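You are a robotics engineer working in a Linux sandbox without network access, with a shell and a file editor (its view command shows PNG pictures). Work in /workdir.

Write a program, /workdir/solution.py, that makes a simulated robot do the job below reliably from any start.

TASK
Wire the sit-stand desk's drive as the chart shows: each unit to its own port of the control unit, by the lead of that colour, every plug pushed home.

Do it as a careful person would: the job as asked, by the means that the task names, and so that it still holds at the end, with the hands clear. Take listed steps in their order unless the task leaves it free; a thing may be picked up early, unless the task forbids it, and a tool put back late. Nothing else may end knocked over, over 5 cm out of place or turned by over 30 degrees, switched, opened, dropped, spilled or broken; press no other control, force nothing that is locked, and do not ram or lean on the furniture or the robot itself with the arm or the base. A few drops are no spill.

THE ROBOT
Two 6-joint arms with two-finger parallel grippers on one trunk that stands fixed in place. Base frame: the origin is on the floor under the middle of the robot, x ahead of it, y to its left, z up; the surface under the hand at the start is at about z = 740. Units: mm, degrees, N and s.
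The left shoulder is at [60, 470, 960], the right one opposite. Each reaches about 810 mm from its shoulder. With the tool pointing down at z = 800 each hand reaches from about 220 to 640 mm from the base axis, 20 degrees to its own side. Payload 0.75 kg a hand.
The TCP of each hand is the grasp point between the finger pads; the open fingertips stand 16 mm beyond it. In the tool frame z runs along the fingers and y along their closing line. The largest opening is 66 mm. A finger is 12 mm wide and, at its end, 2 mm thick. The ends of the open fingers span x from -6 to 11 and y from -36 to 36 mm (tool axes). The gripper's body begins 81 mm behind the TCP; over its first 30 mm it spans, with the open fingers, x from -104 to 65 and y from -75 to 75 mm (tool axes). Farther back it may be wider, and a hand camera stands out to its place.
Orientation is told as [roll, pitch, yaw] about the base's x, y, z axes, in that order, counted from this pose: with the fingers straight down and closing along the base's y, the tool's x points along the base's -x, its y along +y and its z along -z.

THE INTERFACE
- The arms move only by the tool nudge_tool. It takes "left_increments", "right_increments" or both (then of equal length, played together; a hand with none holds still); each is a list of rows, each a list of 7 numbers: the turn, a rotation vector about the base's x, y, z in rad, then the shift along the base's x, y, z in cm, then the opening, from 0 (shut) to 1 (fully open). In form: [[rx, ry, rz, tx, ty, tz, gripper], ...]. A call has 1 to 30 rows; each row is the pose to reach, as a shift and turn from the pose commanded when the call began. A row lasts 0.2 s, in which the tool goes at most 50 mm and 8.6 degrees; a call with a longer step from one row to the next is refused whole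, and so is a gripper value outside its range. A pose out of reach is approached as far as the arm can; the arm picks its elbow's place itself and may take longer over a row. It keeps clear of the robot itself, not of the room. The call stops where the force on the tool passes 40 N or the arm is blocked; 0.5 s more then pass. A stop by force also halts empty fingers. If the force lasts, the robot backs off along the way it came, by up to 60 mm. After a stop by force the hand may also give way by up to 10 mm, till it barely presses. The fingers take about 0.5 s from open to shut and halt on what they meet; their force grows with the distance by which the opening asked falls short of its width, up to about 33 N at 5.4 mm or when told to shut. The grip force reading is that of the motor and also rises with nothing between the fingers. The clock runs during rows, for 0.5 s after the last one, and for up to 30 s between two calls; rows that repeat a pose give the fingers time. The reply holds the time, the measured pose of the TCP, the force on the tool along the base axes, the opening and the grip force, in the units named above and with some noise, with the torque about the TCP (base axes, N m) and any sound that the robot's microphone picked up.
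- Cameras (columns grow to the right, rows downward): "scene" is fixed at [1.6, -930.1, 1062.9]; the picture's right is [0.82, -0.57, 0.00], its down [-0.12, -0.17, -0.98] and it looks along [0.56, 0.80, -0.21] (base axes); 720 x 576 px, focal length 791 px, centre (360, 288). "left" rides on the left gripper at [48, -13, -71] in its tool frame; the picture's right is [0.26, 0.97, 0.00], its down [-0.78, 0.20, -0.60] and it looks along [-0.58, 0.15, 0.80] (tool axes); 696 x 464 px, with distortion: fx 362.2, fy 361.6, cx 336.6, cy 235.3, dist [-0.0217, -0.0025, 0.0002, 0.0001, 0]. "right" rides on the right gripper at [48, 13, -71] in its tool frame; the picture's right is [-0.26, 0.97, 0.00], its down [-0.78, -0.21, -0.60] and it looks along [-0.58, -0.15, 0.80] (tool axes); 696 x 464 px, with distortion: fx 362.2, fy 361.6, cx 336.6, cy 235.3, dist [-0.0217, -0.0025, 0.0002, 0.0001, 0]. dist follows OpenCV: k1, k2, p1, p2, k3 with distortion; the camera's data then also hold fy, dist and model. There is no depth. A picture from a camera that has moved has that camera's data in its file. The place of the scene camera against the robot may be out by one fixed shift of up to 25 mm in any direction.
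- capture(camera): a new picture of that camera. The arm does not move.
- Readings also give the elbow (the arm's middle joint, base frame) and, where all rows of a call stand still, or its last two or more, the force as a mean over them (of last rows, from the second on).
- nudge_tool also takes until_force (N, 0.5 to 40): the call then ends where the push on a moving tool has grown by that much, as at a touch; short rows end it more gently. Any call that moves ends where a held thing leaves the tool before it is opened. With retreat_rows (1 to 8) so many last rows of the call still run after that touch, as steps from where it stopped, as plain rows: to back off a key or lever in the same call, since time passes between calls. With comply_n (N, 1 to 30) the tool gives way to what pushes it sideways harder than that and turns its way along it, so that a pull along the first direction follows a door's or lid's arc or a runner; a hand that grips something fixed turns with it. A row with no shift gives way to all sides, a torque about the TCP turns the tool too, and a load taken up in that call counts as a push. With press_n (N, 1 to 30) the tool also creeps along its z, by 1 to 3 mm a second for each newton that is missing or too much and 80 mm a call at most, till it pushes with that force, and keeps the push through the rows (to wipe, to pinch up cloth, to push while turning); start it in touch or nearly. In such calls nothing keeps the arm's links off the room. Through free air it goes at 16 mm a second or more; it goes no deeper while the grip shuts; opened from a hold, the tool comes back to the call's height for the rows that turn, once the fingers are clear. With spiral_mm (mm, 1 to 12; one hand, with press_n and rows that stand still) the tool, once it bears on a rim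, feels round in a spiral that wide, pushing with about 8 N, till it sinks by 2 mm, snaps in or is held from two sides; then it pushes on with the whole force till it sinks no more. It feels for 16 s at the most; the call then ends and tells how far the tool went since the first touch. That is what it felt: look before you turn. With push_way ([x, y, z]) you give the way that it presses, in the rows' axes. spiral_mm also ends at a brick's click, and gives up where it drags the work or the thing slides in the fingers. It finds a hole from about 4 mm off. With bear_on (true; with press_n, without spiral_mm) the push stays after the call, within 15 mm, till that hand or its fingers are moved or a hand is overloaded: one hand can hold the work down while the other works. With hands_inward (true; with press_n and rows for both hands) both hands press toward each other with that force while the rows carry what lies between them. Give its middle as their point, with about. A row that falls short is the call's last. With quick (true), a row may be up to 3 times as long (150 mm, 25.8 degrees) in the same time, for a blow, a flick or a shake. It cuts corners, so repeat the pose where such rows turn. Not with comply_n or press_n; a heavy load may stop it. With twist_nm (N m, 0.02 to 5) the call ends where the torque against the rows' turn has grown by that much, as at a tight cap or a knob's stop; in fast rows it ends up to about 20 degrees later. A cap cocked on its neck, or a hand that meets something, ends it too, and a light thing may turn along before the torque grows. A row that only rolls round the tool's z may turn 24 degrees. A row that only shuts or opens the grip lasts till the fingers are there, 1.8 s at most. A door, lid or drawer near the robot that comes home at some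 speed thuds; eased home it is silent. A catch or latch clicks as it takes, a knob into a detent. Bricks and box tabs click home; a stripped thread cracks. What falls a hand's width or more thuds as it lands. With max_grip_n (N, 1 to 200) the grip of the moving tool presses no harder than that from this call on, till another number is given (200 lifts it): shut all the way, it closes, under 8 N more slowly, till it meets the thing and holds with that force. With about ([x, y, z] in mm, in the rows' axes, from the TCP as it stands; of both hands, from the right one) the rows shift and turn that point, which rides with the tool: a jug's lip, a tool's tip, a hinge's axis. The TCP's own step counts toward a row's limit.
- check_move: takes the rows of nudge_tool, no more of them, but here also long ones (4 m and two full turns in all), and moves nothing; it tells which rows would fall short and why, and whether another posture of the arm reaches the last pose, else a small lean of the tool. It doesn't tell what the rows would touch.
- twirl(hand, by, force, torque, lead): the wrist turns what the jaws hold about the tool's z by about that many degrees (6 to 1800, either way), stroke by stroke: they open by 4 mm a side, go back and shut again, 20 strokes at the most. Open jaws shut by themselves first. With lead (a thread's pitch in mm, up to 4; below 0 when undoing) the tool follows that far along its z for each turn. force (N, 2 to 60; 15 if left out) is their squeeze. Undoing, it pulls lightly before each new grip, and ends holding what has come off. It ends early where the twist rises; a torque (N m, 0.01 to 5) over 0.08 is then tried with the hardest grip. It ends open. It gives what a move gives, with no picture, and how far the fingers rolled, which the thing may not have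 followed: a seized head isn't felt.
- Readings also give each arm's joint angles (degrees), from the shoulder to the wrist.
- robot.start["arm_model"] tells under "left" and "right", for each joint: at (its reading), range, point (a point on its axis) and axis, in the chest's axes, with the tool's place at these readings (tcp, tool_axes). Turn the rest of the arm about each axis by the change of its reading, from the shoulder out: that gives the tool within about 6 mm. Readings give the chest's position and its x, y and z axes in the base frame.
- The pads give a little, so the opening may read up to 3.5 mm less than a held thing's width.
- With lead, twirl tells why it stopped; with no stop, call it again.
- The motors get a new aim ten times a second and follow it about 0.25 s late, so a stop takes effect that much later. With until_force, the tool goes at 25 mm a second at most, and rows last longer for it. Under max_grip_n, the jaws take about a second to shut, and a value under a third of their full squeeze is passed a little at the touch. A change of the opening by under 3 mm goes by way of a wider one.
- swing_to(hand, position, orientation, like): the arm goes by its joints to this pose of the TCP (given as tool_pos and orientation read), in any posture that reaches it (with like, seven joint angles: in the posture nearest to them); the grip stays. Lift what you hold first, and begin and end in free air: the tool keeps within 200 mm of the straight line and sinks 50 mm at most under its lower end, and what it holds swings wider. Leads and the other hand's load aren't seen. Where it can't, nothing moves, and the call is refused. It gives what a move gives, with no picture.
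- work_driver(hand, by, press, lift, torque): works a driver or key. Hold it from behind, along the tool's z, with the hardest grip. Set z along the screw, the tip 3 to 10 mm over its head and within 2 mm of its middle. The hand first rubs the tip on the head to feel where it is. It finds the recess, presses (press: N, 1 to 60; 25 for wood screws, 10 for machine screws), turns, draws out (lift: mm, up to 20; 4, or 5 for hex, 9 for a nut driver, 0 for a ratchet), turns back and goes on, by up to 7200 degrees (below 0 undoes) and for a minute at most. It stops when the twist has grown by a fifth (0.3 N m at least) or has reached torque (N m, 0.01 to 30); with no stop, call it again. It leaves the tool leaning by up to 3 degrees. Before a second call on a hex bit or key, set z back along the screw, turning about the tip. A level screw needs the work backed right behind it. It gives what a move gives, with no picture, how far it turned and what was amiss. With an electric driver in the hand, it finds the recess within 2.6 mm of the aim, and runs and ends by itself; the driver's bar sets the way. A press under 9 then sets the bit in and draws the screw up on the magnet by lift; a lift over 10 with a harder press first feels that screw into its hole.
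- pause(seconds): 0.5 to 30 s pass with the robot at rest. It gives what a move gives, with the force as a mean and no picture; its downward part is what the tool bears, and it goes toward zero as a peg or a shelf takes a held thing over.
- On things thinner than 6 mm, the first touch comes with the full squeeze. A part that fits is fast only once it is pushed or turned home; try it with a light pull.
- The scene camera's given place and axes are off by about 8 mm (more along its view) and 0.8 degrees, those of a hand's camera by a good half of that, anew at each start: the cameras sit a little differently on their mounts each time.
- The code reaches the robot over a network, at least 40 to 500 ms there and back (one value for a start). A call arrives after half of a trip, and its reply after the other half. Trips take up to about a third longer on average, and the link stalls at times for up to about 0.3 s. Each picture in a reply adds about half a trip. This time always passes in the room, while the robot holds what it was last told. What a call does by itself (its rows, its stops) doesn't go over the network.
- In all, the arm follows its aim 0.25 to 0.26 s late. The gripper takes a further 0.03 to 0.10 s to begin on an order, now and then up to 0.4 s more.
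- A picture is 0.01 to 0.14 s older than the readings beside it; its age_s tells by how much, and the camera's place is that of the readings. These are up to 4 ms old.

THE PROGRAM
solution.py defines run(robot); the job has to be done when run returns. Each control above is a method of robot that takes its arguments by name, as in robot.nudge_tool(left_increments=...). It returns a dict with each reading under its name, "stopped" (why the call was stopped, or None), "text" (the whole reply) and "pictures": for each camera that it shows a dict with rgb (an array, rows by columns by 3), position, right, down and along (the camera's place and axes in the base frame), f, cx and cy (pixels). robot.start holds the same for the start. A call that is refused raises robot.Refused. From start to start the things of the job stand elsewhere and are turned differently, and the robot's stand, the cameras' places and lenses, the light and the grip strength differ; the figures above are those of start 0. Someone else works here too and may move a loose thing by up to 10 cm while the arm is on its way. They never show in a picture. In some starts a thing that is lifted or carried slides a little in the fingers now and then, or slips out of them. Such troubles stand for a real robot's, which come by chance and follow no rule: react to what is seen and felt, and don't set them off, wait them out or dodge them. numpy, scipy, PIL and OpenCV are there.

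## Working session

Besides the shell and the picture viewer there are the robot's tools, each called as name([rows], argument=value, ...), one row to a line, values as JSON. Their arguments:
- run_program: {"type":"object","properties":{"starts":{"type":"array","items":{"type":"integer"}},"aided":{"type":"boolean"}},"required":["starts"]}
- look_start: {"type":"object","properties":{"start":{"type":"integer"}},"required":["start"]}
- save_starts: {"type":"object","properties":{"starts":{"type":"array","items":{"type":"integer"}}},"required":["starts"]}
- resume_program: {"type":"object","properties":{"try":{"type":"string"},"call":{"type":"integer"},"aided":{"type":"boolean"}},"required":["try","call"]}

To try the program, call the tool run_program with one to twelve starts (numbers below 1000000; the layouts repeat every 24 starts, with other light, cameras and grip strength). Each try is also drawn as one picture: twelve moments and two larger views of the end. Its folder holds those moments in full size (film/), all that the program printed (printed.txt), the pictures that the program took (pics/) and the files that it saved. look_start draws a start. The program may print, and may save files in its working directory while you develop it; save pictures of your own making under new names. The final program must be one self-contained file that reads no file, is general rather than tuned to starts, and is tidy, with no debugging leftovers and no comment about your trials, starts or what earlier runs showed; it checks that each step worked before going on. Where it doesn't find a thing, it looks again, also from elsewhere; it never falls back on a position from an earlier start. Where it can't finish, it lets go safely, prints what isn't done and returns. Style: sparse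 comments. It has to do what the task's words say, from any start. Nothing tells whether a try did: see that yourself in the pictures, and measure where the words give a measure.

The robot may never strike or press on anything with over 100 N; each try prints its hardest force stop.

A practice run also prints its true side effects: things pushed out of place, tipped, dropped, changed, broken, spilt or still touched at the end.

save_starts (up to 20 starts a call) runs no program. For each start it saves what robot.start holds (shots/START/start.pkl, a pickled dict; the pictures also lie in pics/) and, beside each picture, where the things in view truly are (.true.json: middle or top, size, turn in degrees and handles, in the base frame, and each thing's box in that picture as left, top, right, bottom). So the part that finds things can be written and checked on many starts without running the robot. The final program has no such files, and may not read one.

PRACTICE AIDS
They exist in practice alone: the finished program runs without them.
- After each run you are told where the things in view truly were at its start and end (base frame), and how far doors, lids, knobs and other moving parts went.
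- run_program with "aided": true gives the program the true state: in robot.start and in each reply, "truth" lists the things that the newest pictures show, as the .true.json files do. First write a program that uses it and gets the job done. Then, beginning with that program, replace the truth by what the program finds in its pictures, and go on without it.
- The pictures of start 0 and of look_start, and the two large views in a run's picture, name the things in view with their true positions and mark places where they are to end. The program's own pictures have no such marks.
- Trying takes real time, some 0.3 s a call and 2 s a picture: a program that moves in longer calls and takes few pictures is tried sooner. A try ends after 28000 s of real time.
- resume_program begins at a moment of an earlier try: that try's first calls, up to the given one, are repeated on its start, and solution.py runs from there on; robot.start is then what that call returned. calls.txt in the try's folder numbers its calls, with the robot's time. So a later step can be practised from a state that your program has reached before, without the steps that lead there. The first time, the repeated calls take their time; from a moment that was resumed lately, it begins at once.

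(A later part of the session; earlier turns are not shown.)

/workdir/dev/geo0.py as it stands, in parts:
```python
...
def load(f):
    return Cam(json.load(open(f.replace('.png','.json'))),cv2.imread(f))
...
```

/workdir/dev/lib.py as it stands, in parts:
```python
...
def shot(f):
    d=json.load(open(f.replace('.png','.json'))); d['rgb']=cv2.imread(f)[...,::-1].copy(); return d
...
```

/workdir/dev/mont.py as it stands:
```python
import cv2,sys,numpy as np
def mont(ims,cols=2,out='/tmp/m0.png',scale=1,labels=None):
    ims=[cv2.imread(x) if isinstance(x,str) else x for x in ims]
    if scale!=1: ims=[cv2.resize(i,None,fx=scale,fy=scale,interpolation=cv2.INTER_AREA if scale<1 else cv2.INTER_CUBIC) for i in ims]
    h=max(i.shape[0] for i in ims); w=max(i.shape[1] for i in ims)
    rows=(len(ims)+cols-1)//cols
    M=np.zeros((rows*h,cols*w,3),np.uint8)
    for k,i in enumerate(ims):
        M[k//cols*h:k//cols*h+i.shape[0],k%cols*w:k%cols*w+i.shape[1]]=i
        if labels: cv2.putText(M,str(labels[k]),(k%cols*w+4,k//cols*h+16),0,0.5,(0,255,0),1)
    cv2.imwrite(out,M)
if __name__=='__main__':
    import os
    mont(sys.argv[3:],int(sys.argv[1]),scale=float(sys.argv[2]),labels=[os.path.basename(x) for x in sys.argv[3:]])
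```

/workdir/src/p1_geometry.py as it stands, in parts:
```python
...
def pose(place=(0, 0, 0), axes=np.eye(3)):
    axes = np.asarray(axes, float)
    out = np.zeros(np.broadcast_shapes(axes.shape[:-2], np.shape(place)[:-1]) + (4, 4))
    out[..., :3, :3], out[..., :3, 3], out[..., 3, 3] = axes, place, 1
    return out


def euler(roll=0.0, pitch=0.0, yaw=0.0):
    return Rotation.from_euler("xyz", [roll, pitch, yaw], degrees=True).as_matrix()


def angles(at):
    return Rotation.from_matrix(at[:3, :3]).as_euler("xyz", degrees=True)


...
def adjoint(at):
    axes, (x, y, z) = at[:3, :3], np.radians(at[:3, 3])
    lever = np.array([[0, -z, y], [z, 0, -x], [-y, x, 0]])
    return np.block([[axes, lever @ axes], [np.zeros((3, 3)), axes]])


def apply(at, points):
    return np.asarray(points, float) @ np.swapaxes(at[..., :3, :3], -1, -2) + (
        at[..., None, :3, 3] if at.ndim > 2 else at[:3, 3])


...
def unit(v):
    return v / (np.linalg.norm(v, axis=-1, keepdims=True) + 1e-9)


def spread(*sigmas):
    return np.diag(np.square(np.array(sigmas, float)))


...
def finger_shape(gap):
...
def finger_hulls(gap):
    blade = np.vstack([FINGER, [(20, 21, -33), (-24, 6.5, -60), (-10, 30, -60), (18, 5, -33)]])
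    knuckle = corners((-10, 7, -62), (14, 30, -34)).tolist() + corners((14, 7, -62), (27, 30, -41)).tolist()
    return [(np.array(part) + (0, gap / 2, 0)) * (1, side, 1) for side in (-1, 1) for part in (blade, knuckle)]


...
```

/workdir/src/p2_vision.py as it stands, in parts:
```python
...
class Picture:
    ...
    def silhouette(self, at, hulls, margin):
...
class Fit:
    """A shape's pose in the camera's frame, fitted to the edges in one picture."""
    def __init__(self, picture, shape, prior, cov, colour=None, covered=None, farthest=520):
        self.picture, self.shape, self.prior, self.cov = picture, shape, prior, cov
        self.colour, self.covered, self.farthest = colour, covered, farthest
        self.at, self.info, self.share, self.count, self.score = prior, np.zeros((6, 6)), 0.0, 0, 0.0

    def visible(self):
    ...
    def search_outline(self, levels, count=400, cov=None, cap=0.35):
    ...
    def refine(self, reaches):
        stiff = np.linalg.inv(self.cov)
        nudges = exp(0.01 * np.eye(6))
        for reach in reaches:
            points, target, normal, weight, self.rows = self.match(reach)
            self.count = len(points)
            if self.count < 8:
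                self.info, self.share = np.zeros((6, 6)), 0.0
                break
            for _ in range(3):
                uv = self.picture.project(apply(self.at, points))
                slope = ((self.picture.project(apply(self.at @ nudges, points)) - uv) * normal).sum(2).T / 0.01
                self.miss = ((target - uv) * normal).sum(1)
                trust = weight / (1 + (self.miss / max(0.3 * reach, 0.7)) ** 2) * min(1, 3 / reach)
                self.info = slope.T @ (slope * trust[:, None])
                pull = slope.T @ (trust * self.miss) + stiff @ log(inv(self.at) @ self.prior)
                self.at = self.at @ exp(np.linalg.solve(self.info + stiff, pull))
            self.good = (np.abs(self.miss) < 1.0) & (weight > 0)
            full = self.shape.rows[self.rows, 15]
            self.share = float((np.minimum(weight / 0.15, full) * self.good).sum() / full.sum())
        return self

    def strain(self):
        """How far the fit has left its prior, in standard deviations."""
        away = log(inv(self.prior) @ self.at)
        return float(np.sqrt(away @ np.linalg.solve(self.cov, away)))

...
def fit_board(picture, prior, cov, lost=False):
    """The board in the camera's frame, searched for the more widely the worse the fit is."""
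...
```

View /tmp/m0.png

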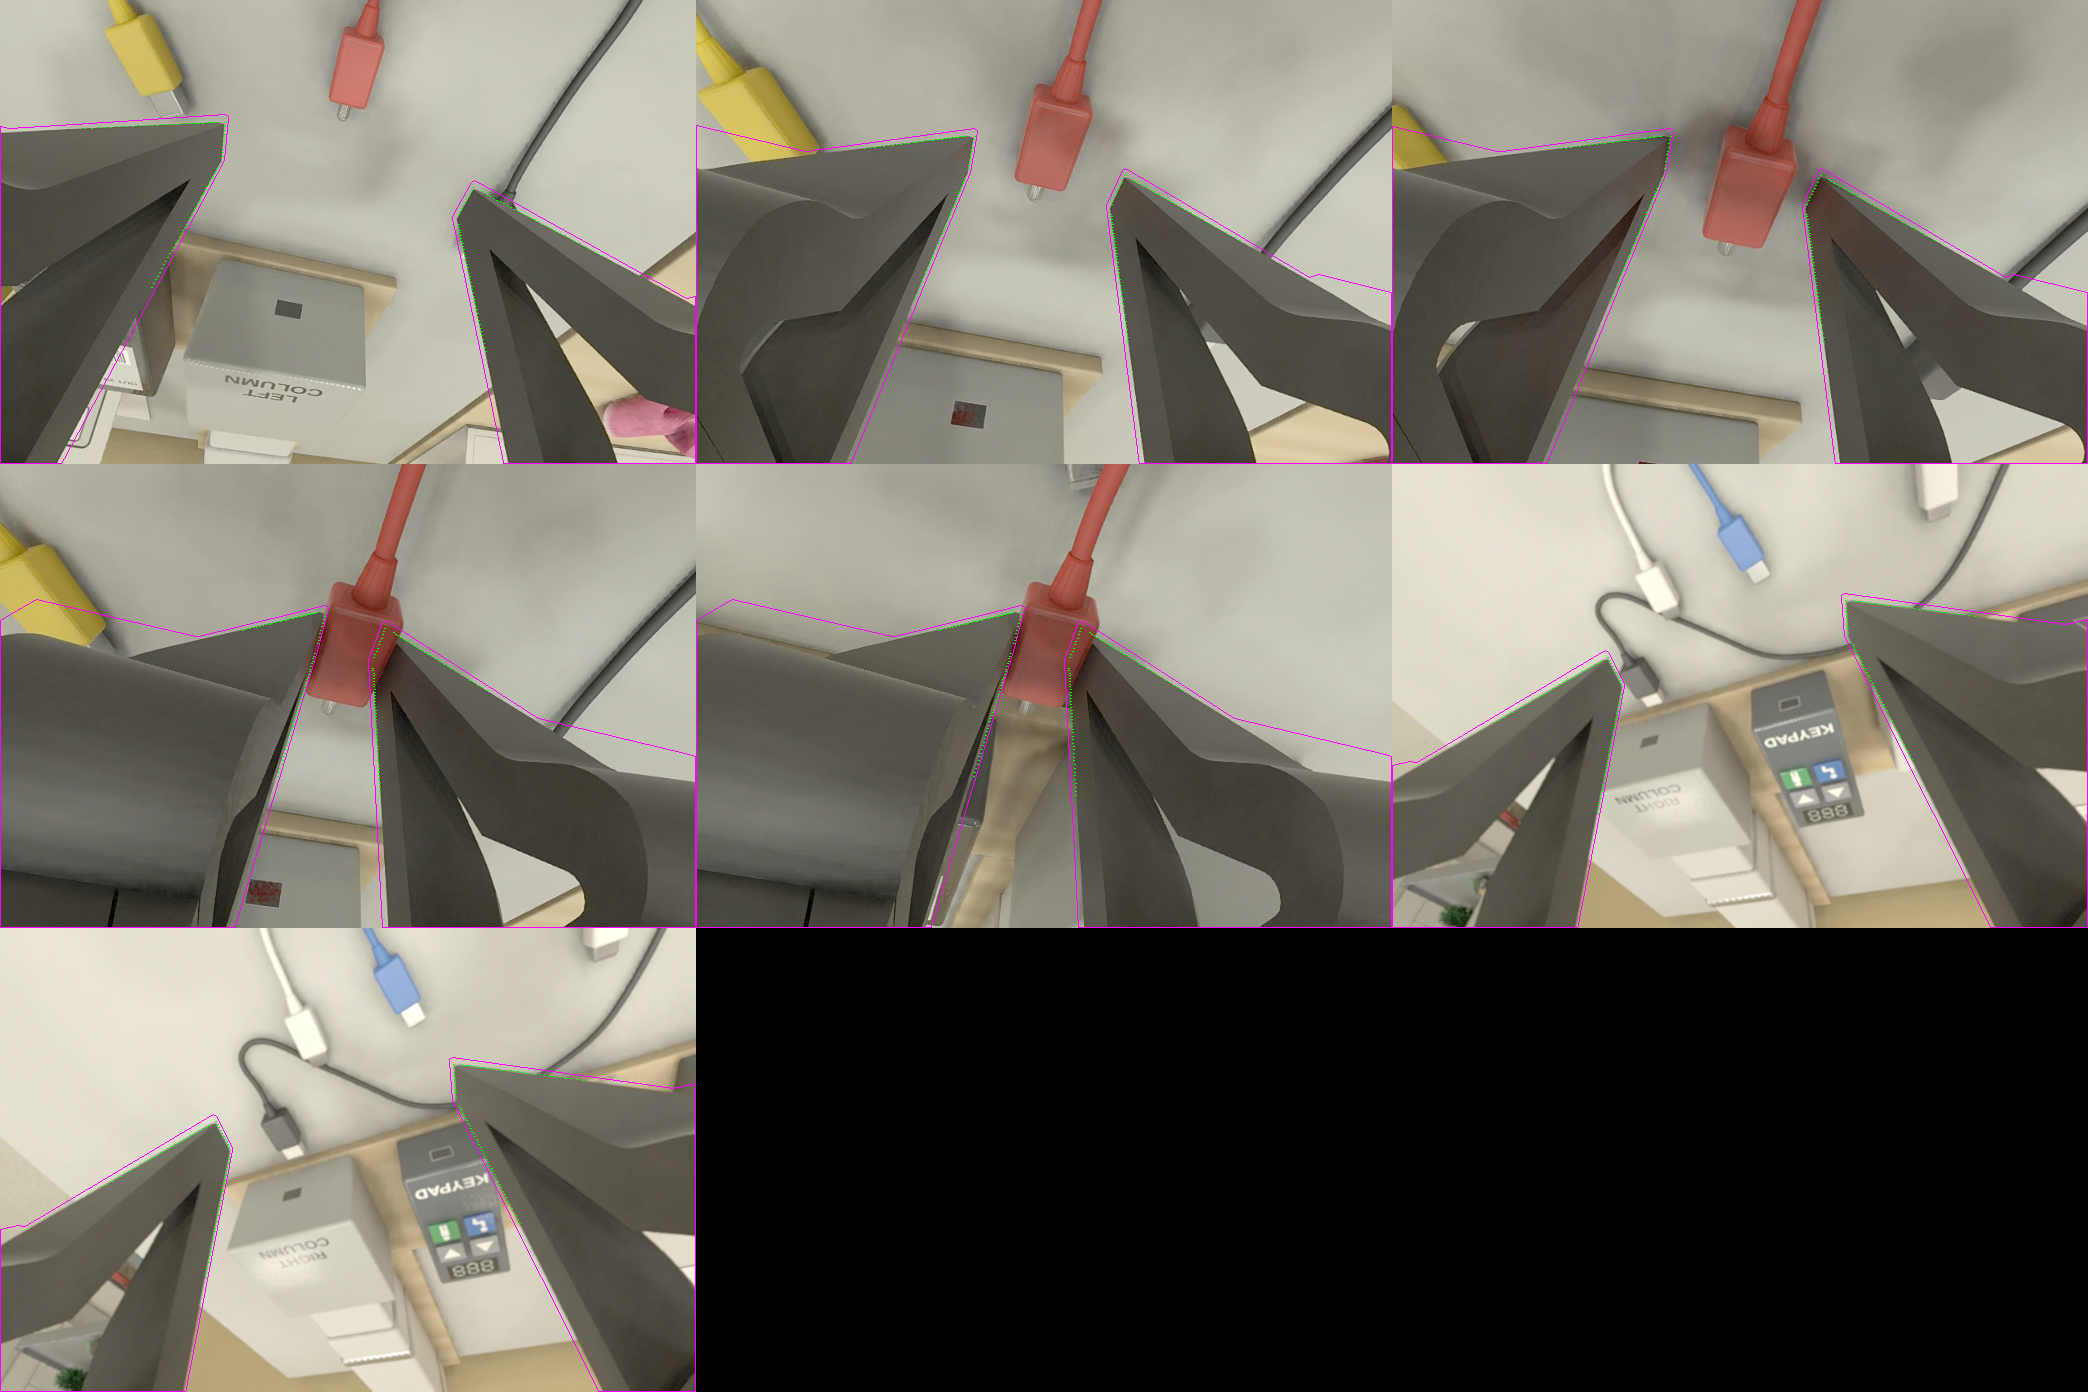

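```bash
cd /workdir; python3 - <<'E'
import pickle,numpy as np
st=pickle.load(open('shots/0/start.pkl','rb'))
print(st['arm_model']['left']); print(st['text'][:1500]); print({k:v for k,v in st['pictures']['left'].items() if k!='rgb'})
L=pickle.load(open('runs/004_start0/log.pkl','rb'))
for i in (11,12,13,14,15): print(L[i][1]['text'],'\n',L[i][1]['stopped'],L[i][1].keys())
E
cat runs/004_start0/calls.txt | sed -n 28,40p | cut -c1-200
```

```text
{'at': [55.72, 33.84, 0.0, 55.8, -0.02, 91.42, 55.41], 'range': [[-175.0, 175.0], [-104.0, 70.0], [0.0, 0.0], [2.0, 178.0], [-175.0, 175.0], [-105.0, 126.0], [-175.0, 175.0]], 'point': [[60.0, 470.0, -48.0], [60.0, 470.0, 0.0], [60.0, 470.0, 0.0], [182.0, 291.1, 216.0], [294.6, 125.8, 217.2], [350.9, 43.2, 217.8], [349.9, 44.8, 113.1]], 'axis': [[0.0, 0.0, -1.0], [0.8263, 0.5632, 0.0], [0.0, 0.0, 0.0], [0.8263, 0.5632, 0.0], [-0.5632, 0.8263, -0.0061], [0.8263, 0.5632, 0.0004], [0.0102, -0.0156, 0.9998]], 'slides': [False, False, False, False, False, False, False], 'tcp': [349.0, 46.3, 18.1], 'tool_axes': [[-0.9999, 0.0046, 0.0095], [0.0047, 0.9999, 0.0156], [-0.0094, 0.0156, -0.9998]]}
clock: 0.0
left_tool_pos: [348.9, 46.4, 978.2]
left_orientation: [0.9, 0.5, -0.2]
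left_contact_force: [0.0, -0.7, 0.4]
left_ft_torque: [0.05, 0.05, 0.0]
left_finger_gap: 65.8
left_grip_force: 0.1
left_joint angles: [55.7, 33.8, 0.0, 55.8, 0.0, 91.4, 55.4]
left_elbow: [183.1, 291.1, 1175.4]
right_tool_pos: [397.3, -266.5, 1040.9]
right_orientation: [-0.5, 0.7, 0.2]
right_contact_force: [-0.9, -0.2, -0.3]
right_ft_torque: [0.0, 0.0, 0.03]
right_finger_gap: 66.1
right_grip_force: 0.1
right_joint angles: [31.1, 7.2, 0.0, 84.6, 0.0, 89.0, 30.9]
right_elbow: [143.5, -418.2, 1249.3]
chest position: [0.0, 0.2, 960.2]
chest axes: [[1.0, 0.0004, 0.0], [-0.0004, 1.0, 0.0], [0.0, 0.0, 1.0]]
{'position': array([ 301.4,   32.2, 1049.7]), 'right': array([-0.2527,  0.9674,  0.0177]), 'down': array([0.7824, 0.1935, 0.592 ]), 'along': array([ 0.5692,  0.1633, -0.8058]), 'f': 362.2, 'cx': 336.6, 'cy': 235.3, 'fy': 361.6, 'dist': array([-0.0217, -0.0025,  0.0002,  0.0001,  0.    ]), 'model': 'radial', 'age_s': 0.1}
clock: 28.0
left_tool_pos: [408.9, 225.3, 782.1]
left_orientation: [-0.8, -7.0, 1.8]
left_contact_force: [1.1, -1.6, 4.5]
left_mean force: [1.94, -1.13, 3.94]
left_ft_torque: [0.13, 0.24, 0.09]
left_finger_gap: 39.8
left_grip_force: 0.2
left_joint angles: [36.8, 28.5, 0.0, 107.2, -5.9, 38.4, 43.0]
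left_elbow: [216.2, 353.0, 1195.2]
right_tool_pos: [378.2, -452.0, 1000.6]
right_orientation: [0.3, 0.4, 0.0]
right_contact_force: [4.5, 0.8, 0.2]
right_mean force: [3.54, 0.24, -0.09]
right_ft_torque: [-0.01, 0.03, -0.02]
right_finger_gap: 66.1
right_grip_force: 0.0
right_joint angles: [3.0, -6.2, 0.0, 108.6, 0.4, 78.0, 2.9]
right_elbow: [86.8, -468.4, 1265.7]
left joints allow a turn about the tool's z of: [220.0, -130.0]
chest position: [0.0, 0.2, 960.2]
chest axes: [[1.0, 0.0, 0.0], [0.0, 1.0, 0.0], [0.0, 0.0, 1.0]] 
 None dict_keys(['stopped', 'text', 'clock', 'left_tool_pos', 'left_orientation', 'left_contact_force', 'left_mean force', 'left_ft_torque', 'left_finger_gap', 'left_grip_force', 'left_joint angles', 'left_elbow', 'right_tool_pos', 'right_orientation', 'right_contact_force', 'right_mean force', 'right_ft_torque', 'right_finger_gap', 'right_grip_force', 'right_joint angles', 'right_elbow', "left joints allow a turn about the tool's z of", 'chest position', 'chest axes', 'truth'])
clock: 29.8
left_tool_pos: [408.4, 225.5, 756.8]
left_orientation: [-0.7, -6.9, 2.0]
left_contact_force: [-1.6, 1.6, 7.3]
left_mean force: [-1.46, 1.03, 6.11]
left_ft_torque: [0.03, 0.3, 0.08]
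left_finger_gap: 39.7
left_grip_force: 0.1
left_joint angles: [36.8, 32.1, 0.0, 107.2, -6.4, 35.1, 43.8]
left_elbow: [229.2, 345.6, 1183.3]
right_tool_pos: [378.0, -451.9, 1000.8]
right_orientation: [0.3, 0.4, 0.0]
right_contact_force: [3.9, -0.3, 0.7]
right_mean force: [3.32, 0.22, -0.25]
right_ft_torque: [-0.02, 0.08, 0.02]
right_finger_gap: 66.1
right_grip_force: 0.1
right_joint angles: [3.0, -6.2, 0.0, 108.6, 0.4, 78.0, 2.9]
right_elbow: [86.8, -468.4, 1265.7]
left joints allow a turn about the tool's z of: [220.0, -130.0]
chest position: [-0.1, 0.2, 960.2]
chest axes: [[1.0, 0.0, 0.0001], [0.0, 1.0, 0.0], [-0.0001, 0.0, 1.0]] 
 None dict_keys(['stopped', 'text', 'clock', 'left_tool_pos', 'left_orientation', 'left_contact_force', 'left_mean force', 'left_ft_torque', 'left_finger_gap', 'left_grip_force', 'left_joint angles', 'left_elbow', 'right_tool_pos', 'right_orientation', 'right_contact_force', 'right_mean force', 'right_ft_torque', 'right_finger_gap', 'right_grip_force', 'right_joint angles', 'right_elbow', "left joints allow a turn about the tool's z of", 'chest position', 'chest axes', 'truth'])
clock: 31.4
left_tool_pos: [408.8, 226.3, 756.9]
left_orientation: [-0.5, -6.9, 1.3]
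left_contact_force: [-1.2, 1.2, 3.4]
left_mean force: [-13.1, 9.74, 34.27]
left_ft_torque: [-0.34, -0.04, -0.08]
left_finger_gap: 41.5
left_grip_force: 0.1
left_joint angles: [36.8, 32.1, 0.0, 107.3, -6.7, 35.1, 43.3]
left_elbow: [229.2, 345.6, 1183.3]
right_tool_pos: [378.3, -452.0, 1000.8]
right_orientation: [0.4, 0.3, 0.0]
right_contact_force: [6.9, 0.5, 1.9]
right_mean force: [3.77, -0.49, 0.49]
right_ft_torque: [-0.08, 0.3, 0.0]
right_finger_gap: 66.1
right_grip_force: 0.0
right_joint angles: [3.0, -6.2, 0.0, 108.6, 0.4, 77.9, 2.9]
right_elbow: [86.8, -468.4, 1265.7]
left joints allow a turn about the tool's z of: [220.0, -130.0]
chest position: [-0.1, 0.2, 960.2]
chest axes: [[1.0, 0.0, 0.0002], [0.0, 1.0, 0.0], [-0.0002, 0.0, 1.0]]
stops so far: 1, the hardest at 46 N
stopped in row 3 (left hand): the force on the tool passed its limit at 46 N (the readings are from after the stop); the commanded pose is now the measured one 
 stopped in row 3 (left hand): the force on the tool passed its limit at 46 N (the readings are from after the stop); the commanded pose is now the measured one dict_keys(['stopped', 'text', 'clock', 'left_tool_pos', 'left_orientation', 'left_contact_force', 'left_mean force', 'left_ft_torque', 'left_finger_gap', 'left_grip_force', 'left_joint angles', 'left_elbow', 'right_tool_pos', 'right_orientation', 'right_contact_force', 'right_mean force', 'right_ft_torque', 'right_finger_gap', 'right_grip_force', 'right_joint angles', 'right_elbow', "left joints allow a turn about the tool's z of", 'chest position', 'chest axes', 'stops so far', 'stopped in row 3 (left hand)', 'truth'])
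clock: 33.8
left_tool_pos: [409.7, 225.0, 757.1]
left_orientation: [-0.8, -7.3, 1.9]
left_contact_force: [-0.1, 0.2, 1.6]
left_mean force: [-0.62, 0.64, 1.44]
left_ft_torque: [-0.04, 0.0, 0.0]
left_finger_gap: 15.7
left_grip_force: 33.2
left_joint angles: [36.8, 32.1, 0.0, 107.3, -6.8, 34.7, 44.1]
left_elbow: [229.2, 345.6, 1183.3]
right_tool_pos: [378.1, -451.9, 1000.9]
right_orientation: [0.4, 0.4, 0.0]
right_contact_force: [-2.6, 0.4, -1.6]
right_mean force: [-1.91, 0.04, -1.43]
right_ft_torque: [-0.04, -0.29, 0.03]
right_finger_gap: 66.1
right_grip_force: 0.1
right_joint angles: [3.0, -6.2, 0.0, 108.6, 0.4, 78.0, 2.9]
right_elbow: [86.8, -468.4, 1265.7]
left joints allow a turn about the tool's z of: [220.0, -130.0]
chest position: [0.0, 0.2, 960.2]
chest axes: [[1.0, 0.0, 0.0], [0.0, 1.0, 0.0], [0.0, 0.0, 1.0]]
stops so far: 1, the hardest at 46 N 
 None dict_keys(['stopped', 'text', 'clock', 'left_tool_pos', 'left_orientation', 'left_contact_force', 'left_mean force', 'left_ft_torque', 'left_finger_gap', 'left_grip_force', 'left_joint angles', 'left_elbow', 'right_tool_pos', 'right_orientation', 'right_contact_force', 'right_mean force', 'right_ft_torque', 'right_finger_gap', 'right_grip_force', 'right_joint angles', 'right_elbow', "left joints allow a turn about the tool's z of", 'chest position', 'chest axes', 'stops so far', 'truth'])
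clock: 35.5
left_tool_pos: [406.1, 227.9, 777.5]
left_orientation: [0.0, -6.4, 1.8]
left_contact_force: [1.3, -0.7, -8.4]
left_mean force: [2.13, -1.79, -8.01]
left_ft_torque: [-0.14, -0.27, -0.05]
left_finger_gap: 15.7
left_grip_force: 33.2
left_joint angles: [36.8, 29.1, 0.0, 107.2, -6.3, 38.9, 43.4]
left_elbow: [217.2, 351.5, 1191.2]
right_tool_pos: [378.1, -451.9, 1001.0]
right_orientation: [0.4, 0.4, 0.0]
right_contact_force: [-1.6, -0.1, -2.0]
right_mean force: [-1.73, -0.25, -1.26]
right_ft_torque: [-0.02, -0.27, -0.01]
right_finger_gap: 66.1
right_grip_force: 0.0
right_joint angles: [3.0, -6.2, 0.0, 108.5, 0.4, 78.1, 2.9]
right_elbow: [86.8, -468.4, 1265.7]
left joints allow a turn about the tool's z of: [210.0, -130.0]
chest position: [0.0, 0.2, 960.2]
chest axes: [[1.0, 0.0, 0.0], [0.0, 1.0, 0.0], [0.0, 0.0, 1.0]]
stops so far: 1, the hardest at 46 N 
 None dict_keys(['stopped', 'text', 'clock', 'left_tool_pos', 'left_orientation', 'left_contact_force', 'left_mean force', 'left_ft_torque', 'left_finger_gap', 'left_grip_force', 'left_joint angles', 'left_elbow', 'right_tool_pos', 'right_orientation', 'right_contact_force', 'right_mean force', 'right_ft_torque', 'right_finger_gap', 'right_grip_force', 'right_joint angles', 'right_elbow', "left joints allow a turn about the tool's z of", 'chest position', 'chest axes', 'stops so far', 'truth'])
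28 31.4 s nudge_tool
29 31.7 s capture
30 33.8 s nudge_tool
31 34.0 s capture
32 35.5 s nudge_tool
33 35.8 s capture
34 36.2 s capture
35 38.3 s nudge_tool
36 38.6 s capture
37 40.6 s nudge_tool
38 42.0 s nudge_tool
39 44.0 s nudge_tool
40 46.5 s nudge_tool
```

```bash
cd /workdir; python3 - <<'E'
s=open('src/p2_vision.py').read()
s=s.replace('''                pull = slope.T @ (trust * self.miss) + stiff @ log(inv(self.at) @ self.prior)
                self.at = self.at @ exp(np.linalg.solve(self.info + stiff, pull))
''','''                pull = slope.T @ (trust * self.miss)
                step = np.linalg.solve(self.info + stiff, pull + stiff @ log(inv(self.at) @ self.prior))
                self.at, self.pull = self.at @ exp(step), pull - self.info @ step
''')
s=s.replace('''* min(1, 3 / reach)
''','''* min(1, 3 / reach)
                trust *= min(1, 100 / (trust.sum() + 1e-6))
''')
s=s.replace('''        self.at, self.info, self.share, self.count, self.score = prior, np.zeros((6, 6)), 0.0, 0, 0.0
''','''        self.at, self.info, self.pull = prior, np.zeros((6, 6)), np.zeros(6)
        self.share, self.count, self.score = 0.0, 0, 0.0
''')
s=s.replace('''                self.info, self.share = np.zeros((6, 6)), 0.0
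''','''                self.share = 0.0
''')
open('src/p2_vision.py','w').write(s)
E
cat > src/p3_model.py <<'E'


JOINTS = [0, 1, 3, 4, 5, 6]
SIDES = ("left", "right")


def read_tool(reply, side):
    return pose(reply[side + "_tool_pos"], euler(*reply[side + "_orientation"]) @ DOWN)


class Chain:
    """An arm's kinematics as its readings tell them."""

    def __init__(self, model, chest):
        self.rest, self.limits = np.array(model["at"])[JOINTS], np.array(model["range"])[JOINTS]
        self.points, self.axes = np.array(model["point"])[JOINTS] + chest, unit(np.array(model["axis"])[JOINTS])
        self.tool = pose(np.add(model["tcp"], chest), Rotation.from_matrix(np.transpose(model["tool_axes"])).as_matrix())

    def links(self, q):
        turns = Rotation.from_rotvec(self.axes * np.radians(q - self.rest)[:, None]).as_matrix()
        axes, points, turned, moved = np.zeros((6, 3)), np.zeros((6, 3)), np.eye(3), np.zeros(3)
        for k, turn in enumerate(turns):
            axes[k], points[k] = turned @ self.axes[k], turned @ self.points[k] + moved
            turned = turned @ turn
            moved = points[k] - turned @ self.points[k]
        return pose(moved, turned) @ self.tool, points, axes

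    def forward(self, q):
        return self.links(q)[0]

    def slope(self, q):
        """The tool's twist, in its own axes, for a degree of each joint."""
        at, points, axes = self.links(q)
        return np.hstack([np.radians(np.cross(axes, at[:3, 3] - points)) @ at[:3, :3], axes @ at[:3, :3]]).T

    def load(self, q):
        """Rough torque of gravity on each joint, N m."""
        at, points, axes = self.links(q)
        masses = np.array([(points[1] + points[2]) / 2, (points[2] + points[4]) / 2, apply(at, (10, 0, -120))])
        lever = np.array([(masses[k:] - point).sum(0) for point, k in zip(points, (0, 0, 1, 2, 2, 2))])
        return (np.cross(lever, (0, 0, -0.0085)) * axes).sum(1)

    def solve(self, goal, q, forward=None):
        """Joint angles near q for a tool pose, or None."""
        for _ in range(30):
            miss = log(inv((forward or self.forward)(q)) @ goal)
            if np.abs(miss).max() < 0.005:
                return q
            slope = self.slope(q)
            step = np.linalg.solve(slope.T @ slope + 1e-4 * np.eye(6), slope.T @ miss)
            q = q + step * min(1, 20 / np.abs(step).max())
        return None

    def stretch(self, q):
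        points = self.links(q)[1]
        return np.linalg.norm(points[4] - points[1])


class Belief:
    """Kalman filter for the board's place and for how the arms and cameras differ from their readings.

    For each arm it holds joint offsets, joint flex under gravity, a passing error of the joints
    and the camera's mounting error.
    """

    OFFSET, FLEX, PLAY, MOUNT = (np.arange(6) + 6 * k for k in range(4))
    PLAY_SIGMA = np.array([0.08, 0.08, 0.08, 0.2, 0.2, 0.2])

    def __init__(self, start):
        self.chains = {s: Chain(start["arm_model"][s], np.array(start["chest position"])) for s in SIDES}
        self.given = {s: inv(read_tool(start, s)) @ Picture(start["pictures"][s]).read for s in SIDES}
        self.board, self.placed = pose((500, 0, 740)), False
        self.first, self.last = dict(left=6, right=30), {}
        arm = [1.5, 1.5, 2, 3.5, 3.5, 3.5] + [0.3, 0.3, 0.4, 1, 1, 1] + list(self.PLAY_SIGMA) + [3, 3, 4, 1, 1, 1]
        self.x, self.cov = np.zeros(54), spread(50, 130, 3, 0.2, 0.2, 4, *arm, *arm)

    def base(self, x=None):
        return self.board @ exp((self.x if x is None else x)[:6])

    def tool(self, side, q, x=None):
        """Where the tool truly is, on the board."""
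        chain, own = self.chains[side], (self.x if x is None else x)[self.first[side]:]
        true = q + own[self.OFFSET] + own[self.FLEX] * chain.load(q) + own[self.PLAY]
        return inv(self.base(x)) @ chain.forward(true)

    def mount(self, side, x=None):
        return self.given[side] @ exp((self.x if x is None else x)[self.first[side] + self.MOUNT])

    def camera(self, side, q, x=None):
        return self.tool(side, q, x) @ self.mount(side, x)

    def joints(self, side, goal, near):
        return self.chains[side].solve(goal, near, lambda q: self.tool(side, q))

    def travel(self, side, q):
        keep = np.exp(-np.abs(q - self.last.get(side, q)).sum() / 25 - 0.02)
        play, self.last[side] = self.first[side] + self.PLAY, q
        self.x[play] *= keep
        self.cov[play] *= keep
        self.cov[:, play] *= keep
        self.cov[play, play] += (1 - keep ** 2) * self.PLAY_SIGMA ** 2

    def linear(self, view, x):
        at = view(x)
        return at, log(inv(at) @ np.array([view(x + 0.01 * e) for e in np.eye(len(x))])).T / 0.01

    def expect(self, view):
        at, slope = self.linear(view, self.x)
        return at, slope @ self.cov @ slope.T

    def absorb(self, view, fit, floor=np.zeros((6, 6))):
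        x = self.x
        for _ in range(3):
            at, slope = self.linear(view, x)
            away = log(inv(fit.at) @ at) + slope @ (self.x - x)
            gain = self.cov @ slope.T @ np.linalg.inv(np.eye(6) + fit.info @ (slope @ self.cov @ slope.T + floor))
            x, before = self.x + gain @ (fit.pull - fit.info @ away), x
            if np.abs(x - before).max() < 0.5:
                break
        cov = self.cov - gain @ fit.info @ slope @ self.cov
        self.x, self.cov = x, (cov + cov.T) / 2

    def see_fingers(self, side, picture, gap):
        def view(x):
            return inv(self.mount(side, x))

        at, cov = self.expect(view)
        floor = spread(0.3, 0.3, 0.3, 0.3, 0.3, 0.3)
        fit = Fit(picture, finger_shape(gap), at, cov + floor, "black")
        fit.search_outline((12, 8, 6, 4, 3, 2), cap=0.15).refine((4, 3, 2, 2))
        if fit.share > 0.7:
            self.absorb(view, fit, floor)
        return fit.share > 0.7

    def see_board(self, side, q, picture):
        def view(x):
            return inv(self.camera(side, q, x))

        self.travel(side, q)
        at, cov = self.expect(view)
        about = adjoint(inv(at) @ inv(self.mount(side)))
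        fit = fit_board(picture, at, 2 * cov + about @ spread(0.5, 0.5, 0.5, 0.2, 0.2, 0.2) @ about.T, not self.placed)
        good = fit.share > 0.75 and fit.count > 250 if not self.placed else fit.share > 0.55 and fit.count > 15
        if good and not self.placed:
            found = picture.read @ fit.at
            self.board, self.placed = pose((*found[:2, 3], 740)), True
        if good:
            self.absorb(view, fit)
        picture.camera = self.camera(side, q)
        return fit if good else None
E
cat > dev/t_est.py <<'E'
exec(open('/workdir/dev/lib.py').read())
import time
run=sys.argv[1]
st=pickle.load(open('shots/0/start.pkl','rb'))
st['pictures']={s:shot(f'runs/{run}_start0/pics/000_{s}.png') for s in SIDES}
L=[(s,st,{'pictures':st['pictures']}) for s in SIDES]+pickle.load(open(f'runs/{run}_start0/log.pkl','rb'))
B=Belief(st)
for n,(side,r,c) in enumerate(L):
    if side=='scene': continue
    t=time.time()
    pic=Picture(c['pictures'][side]); gap=r[side+'_finger_gap']
    q=B.chains[side].solve(pic.read@inv(B.given[side]),np.array(r[side+'_joint angles'])[JOINTS])
    if n<2: B.see_fingers(side,pic,gap)
    pic.covered=pic.silhouette(inv(B.mount(side)),finger_hulls(gap),4)
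    before=B.tool(side,q)
    f=B.see_board(side,q,pic)
    d=log(inv(before)@B.tool(side,q))
    print(n,side,f and (round(f.share,2),f.count,round(f.strain(),1)),d,B.x[B.first[side]+B.PLAY],q.round(1),round(time.time()-t,1))
print(B.base()[:3,3],angles(B.base())); print(B.x[6:].reshape(-1,6)); print(np.sqrt(np.diag(B.cov))[6:].reshape(-1,6))
E
python3 dev/t_est.py 004; python3 dev/t_est.py 005
```

```text
0 left (0.9, 637, 1.0) [ 30.21 165.4    3.    -0.83  -0.11   0.45] [ 0. -0.  0. -0.  0. -0.] [55.8 33.8 55.8 -0.1 91.4 55.5] 1.2
1 right (0.88, 820, 1.1) [ 1.5   6.09  1.26 -2.11 -0.51  5.87] [-0.    0.   -0.    0.   -0.01  0.01] [31.1  7.3 84.6 -0.  89.  30.9] 0.7
2 left (0.64, 188, 2.5) [10.32 -2.28 -5.36 -1.17 -0.11  0.62] [ 0.05  0.   -0.01 -0.01  0.01 -0.02] [ 31.5  20.1 123.2 -57.3  17.2  83.7] 1.3
3 left (0.9, 273, 2.6) [0.32 0.65 0.79 0.56 0.09 0.33] [-0.03  0.05  0.02 -0.09 -0.23 -0.11] [ 39.5  24.6 115.9 -51.4  23.   83.8] 0.3
4 left (0.77, 368, 1.2) [ 0.34 -0.19  0.06  0.13  0.01 -0.02] [-0.01  0.04  0.02 -0.04 -0.23 -0.07] [ 45.7  29.6 105.9 -44.8  29.7  81.9] 1.9
5 left (0.85, 344, 1.1) [ 0.6  -0.2  -0.42  0.09  0.01 -0.01] [ 0.02  0.    0.02 -0.   -0.16 -0.04] [ 51.1  36.3  93.3 -39.6  36.8  80. ] 0.3
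6 left (0.87, 383, 1.4) [ 0.59  0.16  0.13  0.07 -0.08 -0.04] [ 0.01 -0.    0.02 -0.02 -0.15  0.03] [ 55.4  43.8  78.7 -35.4  44.6  77.6] 0.3
7 left (0.78, 381, 0.7) [ 0.47  0.16 -0.22  0.02 -0.01 -0.06] [ 0.02 -0.01  0.    0.03 -0.08  0.04] [ 58.9  53.7  58.8 -31.3  54.7  73.7] 1.6
8 left (0.83, 474, 1.4) [ 1.    2.39  0.93 -0.15  0.17 -0.09] [-0.04  0.01  0.02  0.1   0.13  0.02] [52.9 64.2 15.3 -5.5 96.3 51.8] 1.5
9 left (0.9, 417, 0.7) [-0.68 -0.31 -0.06  0.08 -0.14  0.14] [-0.03  0.02 -0.    0.01 -0.03 -0.07] [46.  37.5 68.  -5.1 70.8 47.4] 0.2
10 left (0.82, 339, 0.9) [-0.37  0.23  0.31 -0.1  -0.02  0.09] [-0.02  0.05 -0.   -0.11 -0.02 -0.08] [37.3 24.3 89.6 -4.3 61.5 39. ] 1.4
11 left (0.78, 164, 0.7) [-0.12  0.02  0.05  0.02 -0.04 -0.01] [-0.    0.04  0.   -0.11 -0.01 -0.03] [ 25.4  14.9 103.7  -2.8  55.8  26.8] 1.1
12 left (0.78, 302, 0.6) [ 0.3   0.25  0.12 -0.04  0.04  0.04] [-0.    0.03  0.02 -0.1   0.04 -0.07] [ 36.9  21.4 105.3  -5.1  47.5  41.9] 1.3
13 left (0.99, 106, 0.9) [ 0.28  0.09  0.37  0.02  0.02 -0.11] [-0.    0.06  0.03 -0.05  0.04  0.02] [ 36.8  28.6 107.2  -6.   38.4  43.1] 0.2
14 left (0.98, 79, 0.4) [-0.04  0.11 -0.11 -0.01  0.   -0.03] [-0.01  0.05  0.03 -0.06  0.06  0.04] [ 36.9  32.1 107.2  -6.5  35.   44. ] 0.2
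15 left (0.99, 84, 1.1) [ 0.41  0.06  0.35 -0.06  0.04  0.14] [ 0.02  0.08  0.04 -0.09  0.09 -0.02] [ 36.9  32.1 107.2  -6.8  34.8  44.2] 0.2
16 left (0.99, 51, 0.5) [-0.27 -0.04 -0.14  0.03 -0.05 -0.03] [ 0.01  0.07  0.03 -0.1   0.07 -0.  ] [ 36.9  32.1 107.2  -6.9  34.7  44.3] 0.2
17 left (0.99, 70, 0.7) [-0.19  0.1   0.1   0.02 -0.06 -0.  ] [-0.01  0.07  0.03 -0.12  0.05  0.01] [ 36.9  29.1 107.3  -6.4  38.8  43.6] 0.2
19 left (0.93, 86, 0.8) [ 0.64 -0.81 -0.24  0.09  0.09  0.03] [ 0.05  0.04  0.03  0.01  0.06 -0.03] [38.6 43.7 76.6 -5.3 53.9 43.5] 0.2
20 right (0.71, 341, 0.7) [ 1.79  1.26 -0.69  0.14  0.1  -0.22] [ 0.01 -0.    0.   -0.03 -0.   -0.03] [-10.5  15.3 133.2  72.5   6.4 -81.8] 1.7
21 right (0.78, 382, 2.8) [-4.46  1.02 -1.12 -0.13 -0.66 -0.19] [ 0.03 -0.14 -0.14 -0.09  0.01 -0.06] [  2.8  15.7 134.7  93.5  -0.7 -90.8] 2.0
22 right (0.73, 406, 0.8) [ 2.51 -1.34  0.82  0.23  0.35  0.17] [ 0.    0.01  0.02  0.02 -0.06  0.  ] [ 16.3  16.3 132.4 108.3  -7.9 -94.2] 1.6
23 right (0.7, 427, 0.3) [-0.11 -0.08  0.05 -0.03  0.02 -0.02] [-0.01  0.01  0.01  0.01 -0.02 -0.01] [ 28.1  19.5 126.3 118.6 -15.1 -94.8] 1.5
24 right (0.74, 371, 0.7) [-0.72 -0.08 -0.81 -0.01 -0.07  0.04] [-0.01 -0.02  0.    0.   -0.05 -0.  ] [ 37.8  24.2 117.1 127.9 -22.4 -96.4] 1.8
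25 right (0.87, 320, 1.2) [-0.55  0.36 -0.66 -0.06 -0.01  0.03] [ 0.01 -0.02 -0.02  0.03 -0.08 -0.04] [ 45.8  30.6 105.4 134.9 -30.  -97.5] 0.3
26 right (0.83, 289, 1.0) [-0.51  0.21 -0.3  -0.09  0.04  0.04] [-0.01 -0.02 -0.02  0.05 -0.05 -0.06] [  51.8   37.8   91.   141.2  -38.5 -100.4] 1.5
27 right (0.76, 339, 0.7) [ 0.02  0.13 -0.05  0.01 -0.15  0.06] [ 0.02 -0.01 -0.01 -0.06 -0.03  0.09] [  56.5   47.6   72.1  146.1  -48.2 -103.7] 1.2
28 right (0.92, 419, 0.8) [ 0.76 -0.01  0.66  0.09  0.08  0.07] [ 0.03  0.01  0.01  0.04 -0.05  0.09] [  49.4   47.1   46.   175.4  -85.4 -130.5] 0.2
29 right (0.97, 395, 0.4) [-0.08 -0.13 -0.15 -0.   -0.05 -0.07] [ 0.02 -0.    0.01  0.02 -0.03  0.02] [  41.7   31.3   76.3  175.5  -71.7 -136.7] 0.2
30 right (0.91, 456, 0.4) [-0.1  -0.06  0.37 -0.01  0.   -0.01] [-0.    0.03  0.02  0.02  0.02 -0.01] [  31.8   19.6   94.7  175.4  -63.9 -146.2] 0.2
31 right (0.87, 509, 0.3) [ 0.    0.14 -0.07 -0.01  0.01 -0.02] [ 0.01  0.02  0.01  0.03  0.01 -0.02] [  19.4   11.8  105.8  175.3  -59.3 -158.3] 0.2
32 right (0.92, 498, 0.7) [-0.13 -0.05  0.34  0.02  0.03  0.02] [-0.    0.06  0.01  0.01  0.04  0.01] [   6.5    8.7  110.2  175.3  -57.6 -170.8] 0.3
33 right (0.93, 439, 0.4) [-0.03 -0.   -0.03  0.03  0.02 -0.01] [ 0.    0.06  0.   -0.01  0.02  0.01] [   1.8    8.6  110.5  175.5  -56.9 -175.4] 0.2
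[ 538.29 -160.47  742.04] [-0.   -0.25  0.36]
[[-0.16  0.44 -0.54 -1.29  0.07 -0.27]
 [ 0.   -0.03  0.08 -0.54 -0.51 -0.  ]
 [ 0.05  0.04  0.03  0.01  0.06 -0.03]
 [-1.13  2.51 -0.36  0.49 -0.14 -0.57]
 [-0.03  0.03 -0.6   1.28 -2.16  5.53]
 [ 0.   -0.01  0.21 -0.03  0.3   0.01]
 [ 0.    0.06  0.   -0.01  0.02  0.01]
 [-1.39 -0.66 -4.98 -0.17  0.13 -0.13]]
[[0.1  0.43 0.42 0.16 0.18 0.36]
 [0.3  0.04 0.12 0.68 0.9  1.  ]
 [0.05 0.06 0.07 0.14 0.14 0.13]
 [0.44 0.36 0.32 0.15 0.23 0.26]
 [0.11 0.36 0.32 0.14 0.11 0.34]
 [0.3  0.03 0.09 0.73 0.88 1.  ]
 [0.06 0.06 0.07 0.12 0.14 0.13]
 [0.46 0.38 0.33 0.14 0.22 0.26]]
0 left (0.9, 637, 1.0) [ 30.21 165.4    3.    -0.83  -0.11   0.45] [ 0. -0.  0. -0.  0. -0.] [55.8 33.8 55.8 -0.1 91.4 55.5] 1.5
1 right (0.88, 820, 1.1) [ 1.5   6.09  1.26 -2.11 -0.51  5.87] [-0.    0.   -0.    0.   -0.01  0.01] [31.1  7.3 84.6 -0.  89.  30.9] 1.0
2 left (0.73, 175, 1.0) [ 9.99  0.83  2.78 -0.37 -0.14  0.4 ] [ 0.01  0.    0.   -0.07  0.01 -0.06] [ 26.4   1.1 120.    0.4  59.   26.1] 1.3
3 left (0.8, 128, 0.6) [-0.03 -0.28 -0.2  -0.04 -0.04  0.01] [ 0.02  0.   -0.   -0.09  0.   -0.06] [ 26.3   1.1 120.1   0.5  58.9  25.8] 1.1
4 left (0.91, 21, 0.2) [ 0.02  0.07  0.01  0.    0.01 -0.02] [ 0.01  0.   -0.   -0.08  0.01 -0.05] [ 26.2   1.1 120.2   0.7  58.8  25.6] 0.2
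5 left None [ 0.   -0.01 -0.    0.    0.   -0.  ] [ 0.01  0.   -0.   -0.08  0.01 -0.04] [ 26.1   1.  120.2   0.8  59.2  25.5] 0.1
6 left None [ 0.   -0.01 -0.    0.    0.   -0.  ] [ 0.01  0.   -0.   -0.08  0.01 -0.04] [ 26.1   1.  120.2   1.   59.2  25.2] 0.1
7 left None [ 0.   -0.01 -0.    0.    0.   -0.01] [ 0.01  0.   -0.   -0.07  0.01 -0.04] [ 26.1   1.  120.2   0.8  59.   25.9] 0.1
8 left None [ 0.   -0.01 -0.    0.    0.   -0.01] [ 0.01  0.   -0.   -0.07  0.   -0.04] [ 26.    1.  120.2   1.   58.9  25.1] 0.1
9 right (0.78, 566, 0.7) [ 1.81 -0.24  1.22 -0.03 -0.27 -0.23] [ 0.01  0.    0.   -0.01 -0.03 -0.02] [ 26.2   4.9 126.2   0.1  48.5  26. ] 1.8
10 right (0.76, 473, 0.3) [ 0.13  0.03  0.12 -0.01 -0.02  0.02] [ 0.01  0.    0.   -0.01 -0.03 -0.01] [ 26.2   4.9 126.4  -0.   48.2  26.1] 1.8
11 right (0.82, 339, 0.3) [ 0.02  0.11  0.09  0.01 -0.   -0.02] [ 0.01  0.01  0.   -0.02 -0.03 -0.02] [ 26.1   4.9 126.4   0.2  48.1  25.7] 1.7
12 right (0.83, 252, 0.5) [-0.15  0.19 -0.   -0.   -0.02 -0.01] [ 0.02  0.01 -0.   -0.03 -0.04 -0.03] [ 26.1   4.9 126.6   0.   48.   26.4] 1.5
13 right (0.82, 202, 0.4) [ 0.02 -0.07  0.02  0.    0.02  0.06] [ 0.01  0.01  0.   -0.03 -0.03  0.01] [ 26.2   5.  126.6   0.2  48.1  25.7] 1.5
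14 right (0.83, 171, 0.3) [ 0.07 -0.05  0.01 -0.    0.02  0.04] [ 0.01  0.    0.   -0.03 -0.02  0.03] [ 26.2   5.  126.5   0.1  48.1  26.2] 1.4
15 right (0.9, 62, 0.3) [-0.06  0.02 -0.05 -0.02 -0.03  0.  ] [ 0.   -0.    0.   -0.02 -0.03  0.03] [ 26.2   5.  126.6  -0.   48.1  26.4] 0.3
16 left (0.85, 398, 0.7) [ 0.17 -1.39  0.15  0.09 -0.04  0.05] [ 0.02  0.01 -0.01 -0.   -0.04 -0.05] [ 48.6  41.3  78.2 -21.9  47.3  61.1] 0.4
17 left (0.82, 410, 0.2) [ 0.03  0.16  0.1  -0.04  0.01  0.02] [ 0.02  0.01 -0.01 -0.01 -0.03 -0.06] [ 47.8  42.2  76.7 -21.6  47.5  60.1] 2.1
18 left (0.84, 358, 0.5) [ 0.01 -0.3   0.08  0.05 -0.03 -0.02] [ 0.02  0.02 -0.01  0.01 -0.07 -0.06] [ 48.3  42.2  78.5 -22.   46.9  61.3] 0.3
19 left (0.83, 355, 0.3) [-0.17 -0.02  0.06  0.01 -0.03 -0.01] [ 0.01  0.02 -0.01  0.01 -0.08 -0.06] [ 49.2  41.5  80.7 -22.6  46.2  62.8] 1.7
20 left (0.84, 366, 0.3) [-0.04 -0.11 -0.1   0.   -0.02  0.03] [ 0.02  0.02 -0.02 -0.   -0.08 -0.07] [ 48.7  41.4  79.2 -22.3  46.7  61.6] 0.3
21 left (0.94, 316, 0.4) [ 0.28  0.09  0.04 -0.03  0.05 -0.04] [ 0.02  0.02 -0.01  0.02 -0.04 -0.04] [ 47.9  41.4  80.6 -22.3  45.8  61.3] 0.3
22 left (0.8, 369, 0.4) [-0.04 -0.01 -0.2  -0.   -0.02  0.02] [ 0.03  0.   -0.01  0.01 -0.03 -0.05] [ 48.3  41.3  79.4 -22.2  46.6  61.3] 1.8
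23 left (0.84, 403, 0.3) [-0.2   0.11  0.16  0.   -0.03  0.02] [ 0.01  0.01 -0.01 -0.01 -0.05 -0.06] [ 49.1  42.3  76.5 -22.   48.1  61.6] 0.2
24 left (0.84, 360, 0.4) [ 0.2  -0.16  0.05  0.03  0.02 -0.02] [ 0.02  0.01 -0.    0.02 -0.06 -0.05] [ 48.8  42.3  78.2 -22.   47.   61.6] 1.5
25 left (0.84, 365, 0.3) [-0.03 -0.06 -0.07 -0.   -0.01  0.  ] [ 0.03  0.01 -0.01  0.01 -0.06 -0.04] [ 48.6  41.8  78.4 -21.8  47.9  60.9] 0.2
26 left (0.85, 370, 0.3) [-0.05  0.26  0.05 -0.05  0.01 -0.  ] [ 0.02  0.01 -0.01 -0.   -0.03 -0.04] [ 48.6  41.7  78.5 -22.   46.9  61.3] 0.2
27 left (0.85, 361, 0.2) [ 0.07 -0.14 -0.05  0.02 -0.    0.01] [ 0.02  0.01 -0.01  0.   -0.03 -0.04] [ 48.6  42.1  78.6 -22.4  45.9  62. ] 0.2
28 left (0.87, 357, 0.4) [-0.29  0.09 -0.06  0.   -0.02 -0.03] [ 0.01  0.   -0.02 -0.01 -0.04 -0.03] [ 48.6  42.2  78.6 -22.1  47.1  61.3] 0.2
[ 538.12 -155.87  741.62] [ 0.01 -0.07  0.94]
[[-0.3  -0.34  0.71 -1.18  0.12  0.14]
 [ 0.    0.   -0.04 -0.08 -0.17  0.01]
 [ 0.01  0.   -0.02 -0.01 -0.04 -0.03]
 [-0.85  2.48 -0.41  0.52 -0.25 -0.63]
 [ 0.26  0.52 -0.37  1.33 -1.96  5.32]
 [ 0.    0.03 -0.09 -0.01  0.    0.  ]
 [ 0.01 -0.    0.   -0.01 -0.03  0.02]
 [-1.61 -0.81 -5.01 -0.23  0.19 -0.1 ]]
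[[0.5  0.7  1.02 0.29 0.41 0.5 ]
 [0.3  0.05 0.25 0.86 0.85 1.  ]
 [0.06 0.06 0.07 0.14 0.14 0.15]
 [0.55 0.47 0.33 0.24 0.3  0.28]
 [0.36 1.04 1.25 0.34 0.59 0.82]
 [0.3  0.2  0.28 1.   1.   1.  ]
 [0.07 0.08 0.08 0.16 0.18 0.18]
 [0.61 0.55 0.33 0.29 0.32 0.29]]
```

```bash
cd /workdir; python3 - <<'E'
import pickle,numpy as np
for run in ('003','004','005'):
    try: L=pickle.load(open(f'runs/{run}_start0/log.pkl','rb'))
    except Exception as e: print(e); continue
    for l in L:
        t=l[1]['text'].split('\n'); x=[k for k in t if not k.startswith(('left_','right_','chest','clock','left joints','right joints','stops so'))]
        if x: print(run,x)
E
cat >> dev/t_est.py <<'E'
if run=='004':
    side,r,c=L[15]; q=B.chains[side].solve(read_tool(r,side),np.array(r[side+'_joint angles'])[JOINTS]); T=B.tool(side,q); print(angles(T@pose((0,0,0),DOWN)),[apply(T,FINGER[1:4]*(1,k,1)+(0,k*20,0))[:,2] for k in(-1,1)])
E
python3 dev/t_est.py 004 | tail -2
```

```text
[Errno 2] No such file or directory: 'runs/003_start0/log.pkl'
004 ['left hand out of reach, approached as far as the arm can: row 4 (row 4: the arm is stretched; short by 3.0 mm and 1.0 degrees)']
004 ['stopped in row 3 (left hand): the force on the tool passed its limit at 46 N (the readings are from after the stop); the commanded pose is now the measured one']
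004 ['right hand out of reach, approached as far as the arm can: row 5 (row 5: joint 4 at its end (1 is at the shoulder); short by 12.0 mm and 5.0 degrees)']
004 ['right hand out of reach, approached as far as the arm can: row 3 (row 3: joint 4 at its end (1 is at the shoulder); short by 12.0 mm and 2.0 degrees)']
004 ['right hand out of reach, approached as far as the arm can: row 2 (row 2: joint 4, 6 at its end (1 is at the shoulder); short by 35.0 mm and 1.0 degrees)']
 [0.46 0.38 0.33 0.14 0.22 0.26]]
[ 0.28 -7.08 -0.32] [array([-1.38, -0.31,  1.54]), array([-1.18, -0.12,  1.73])]
```

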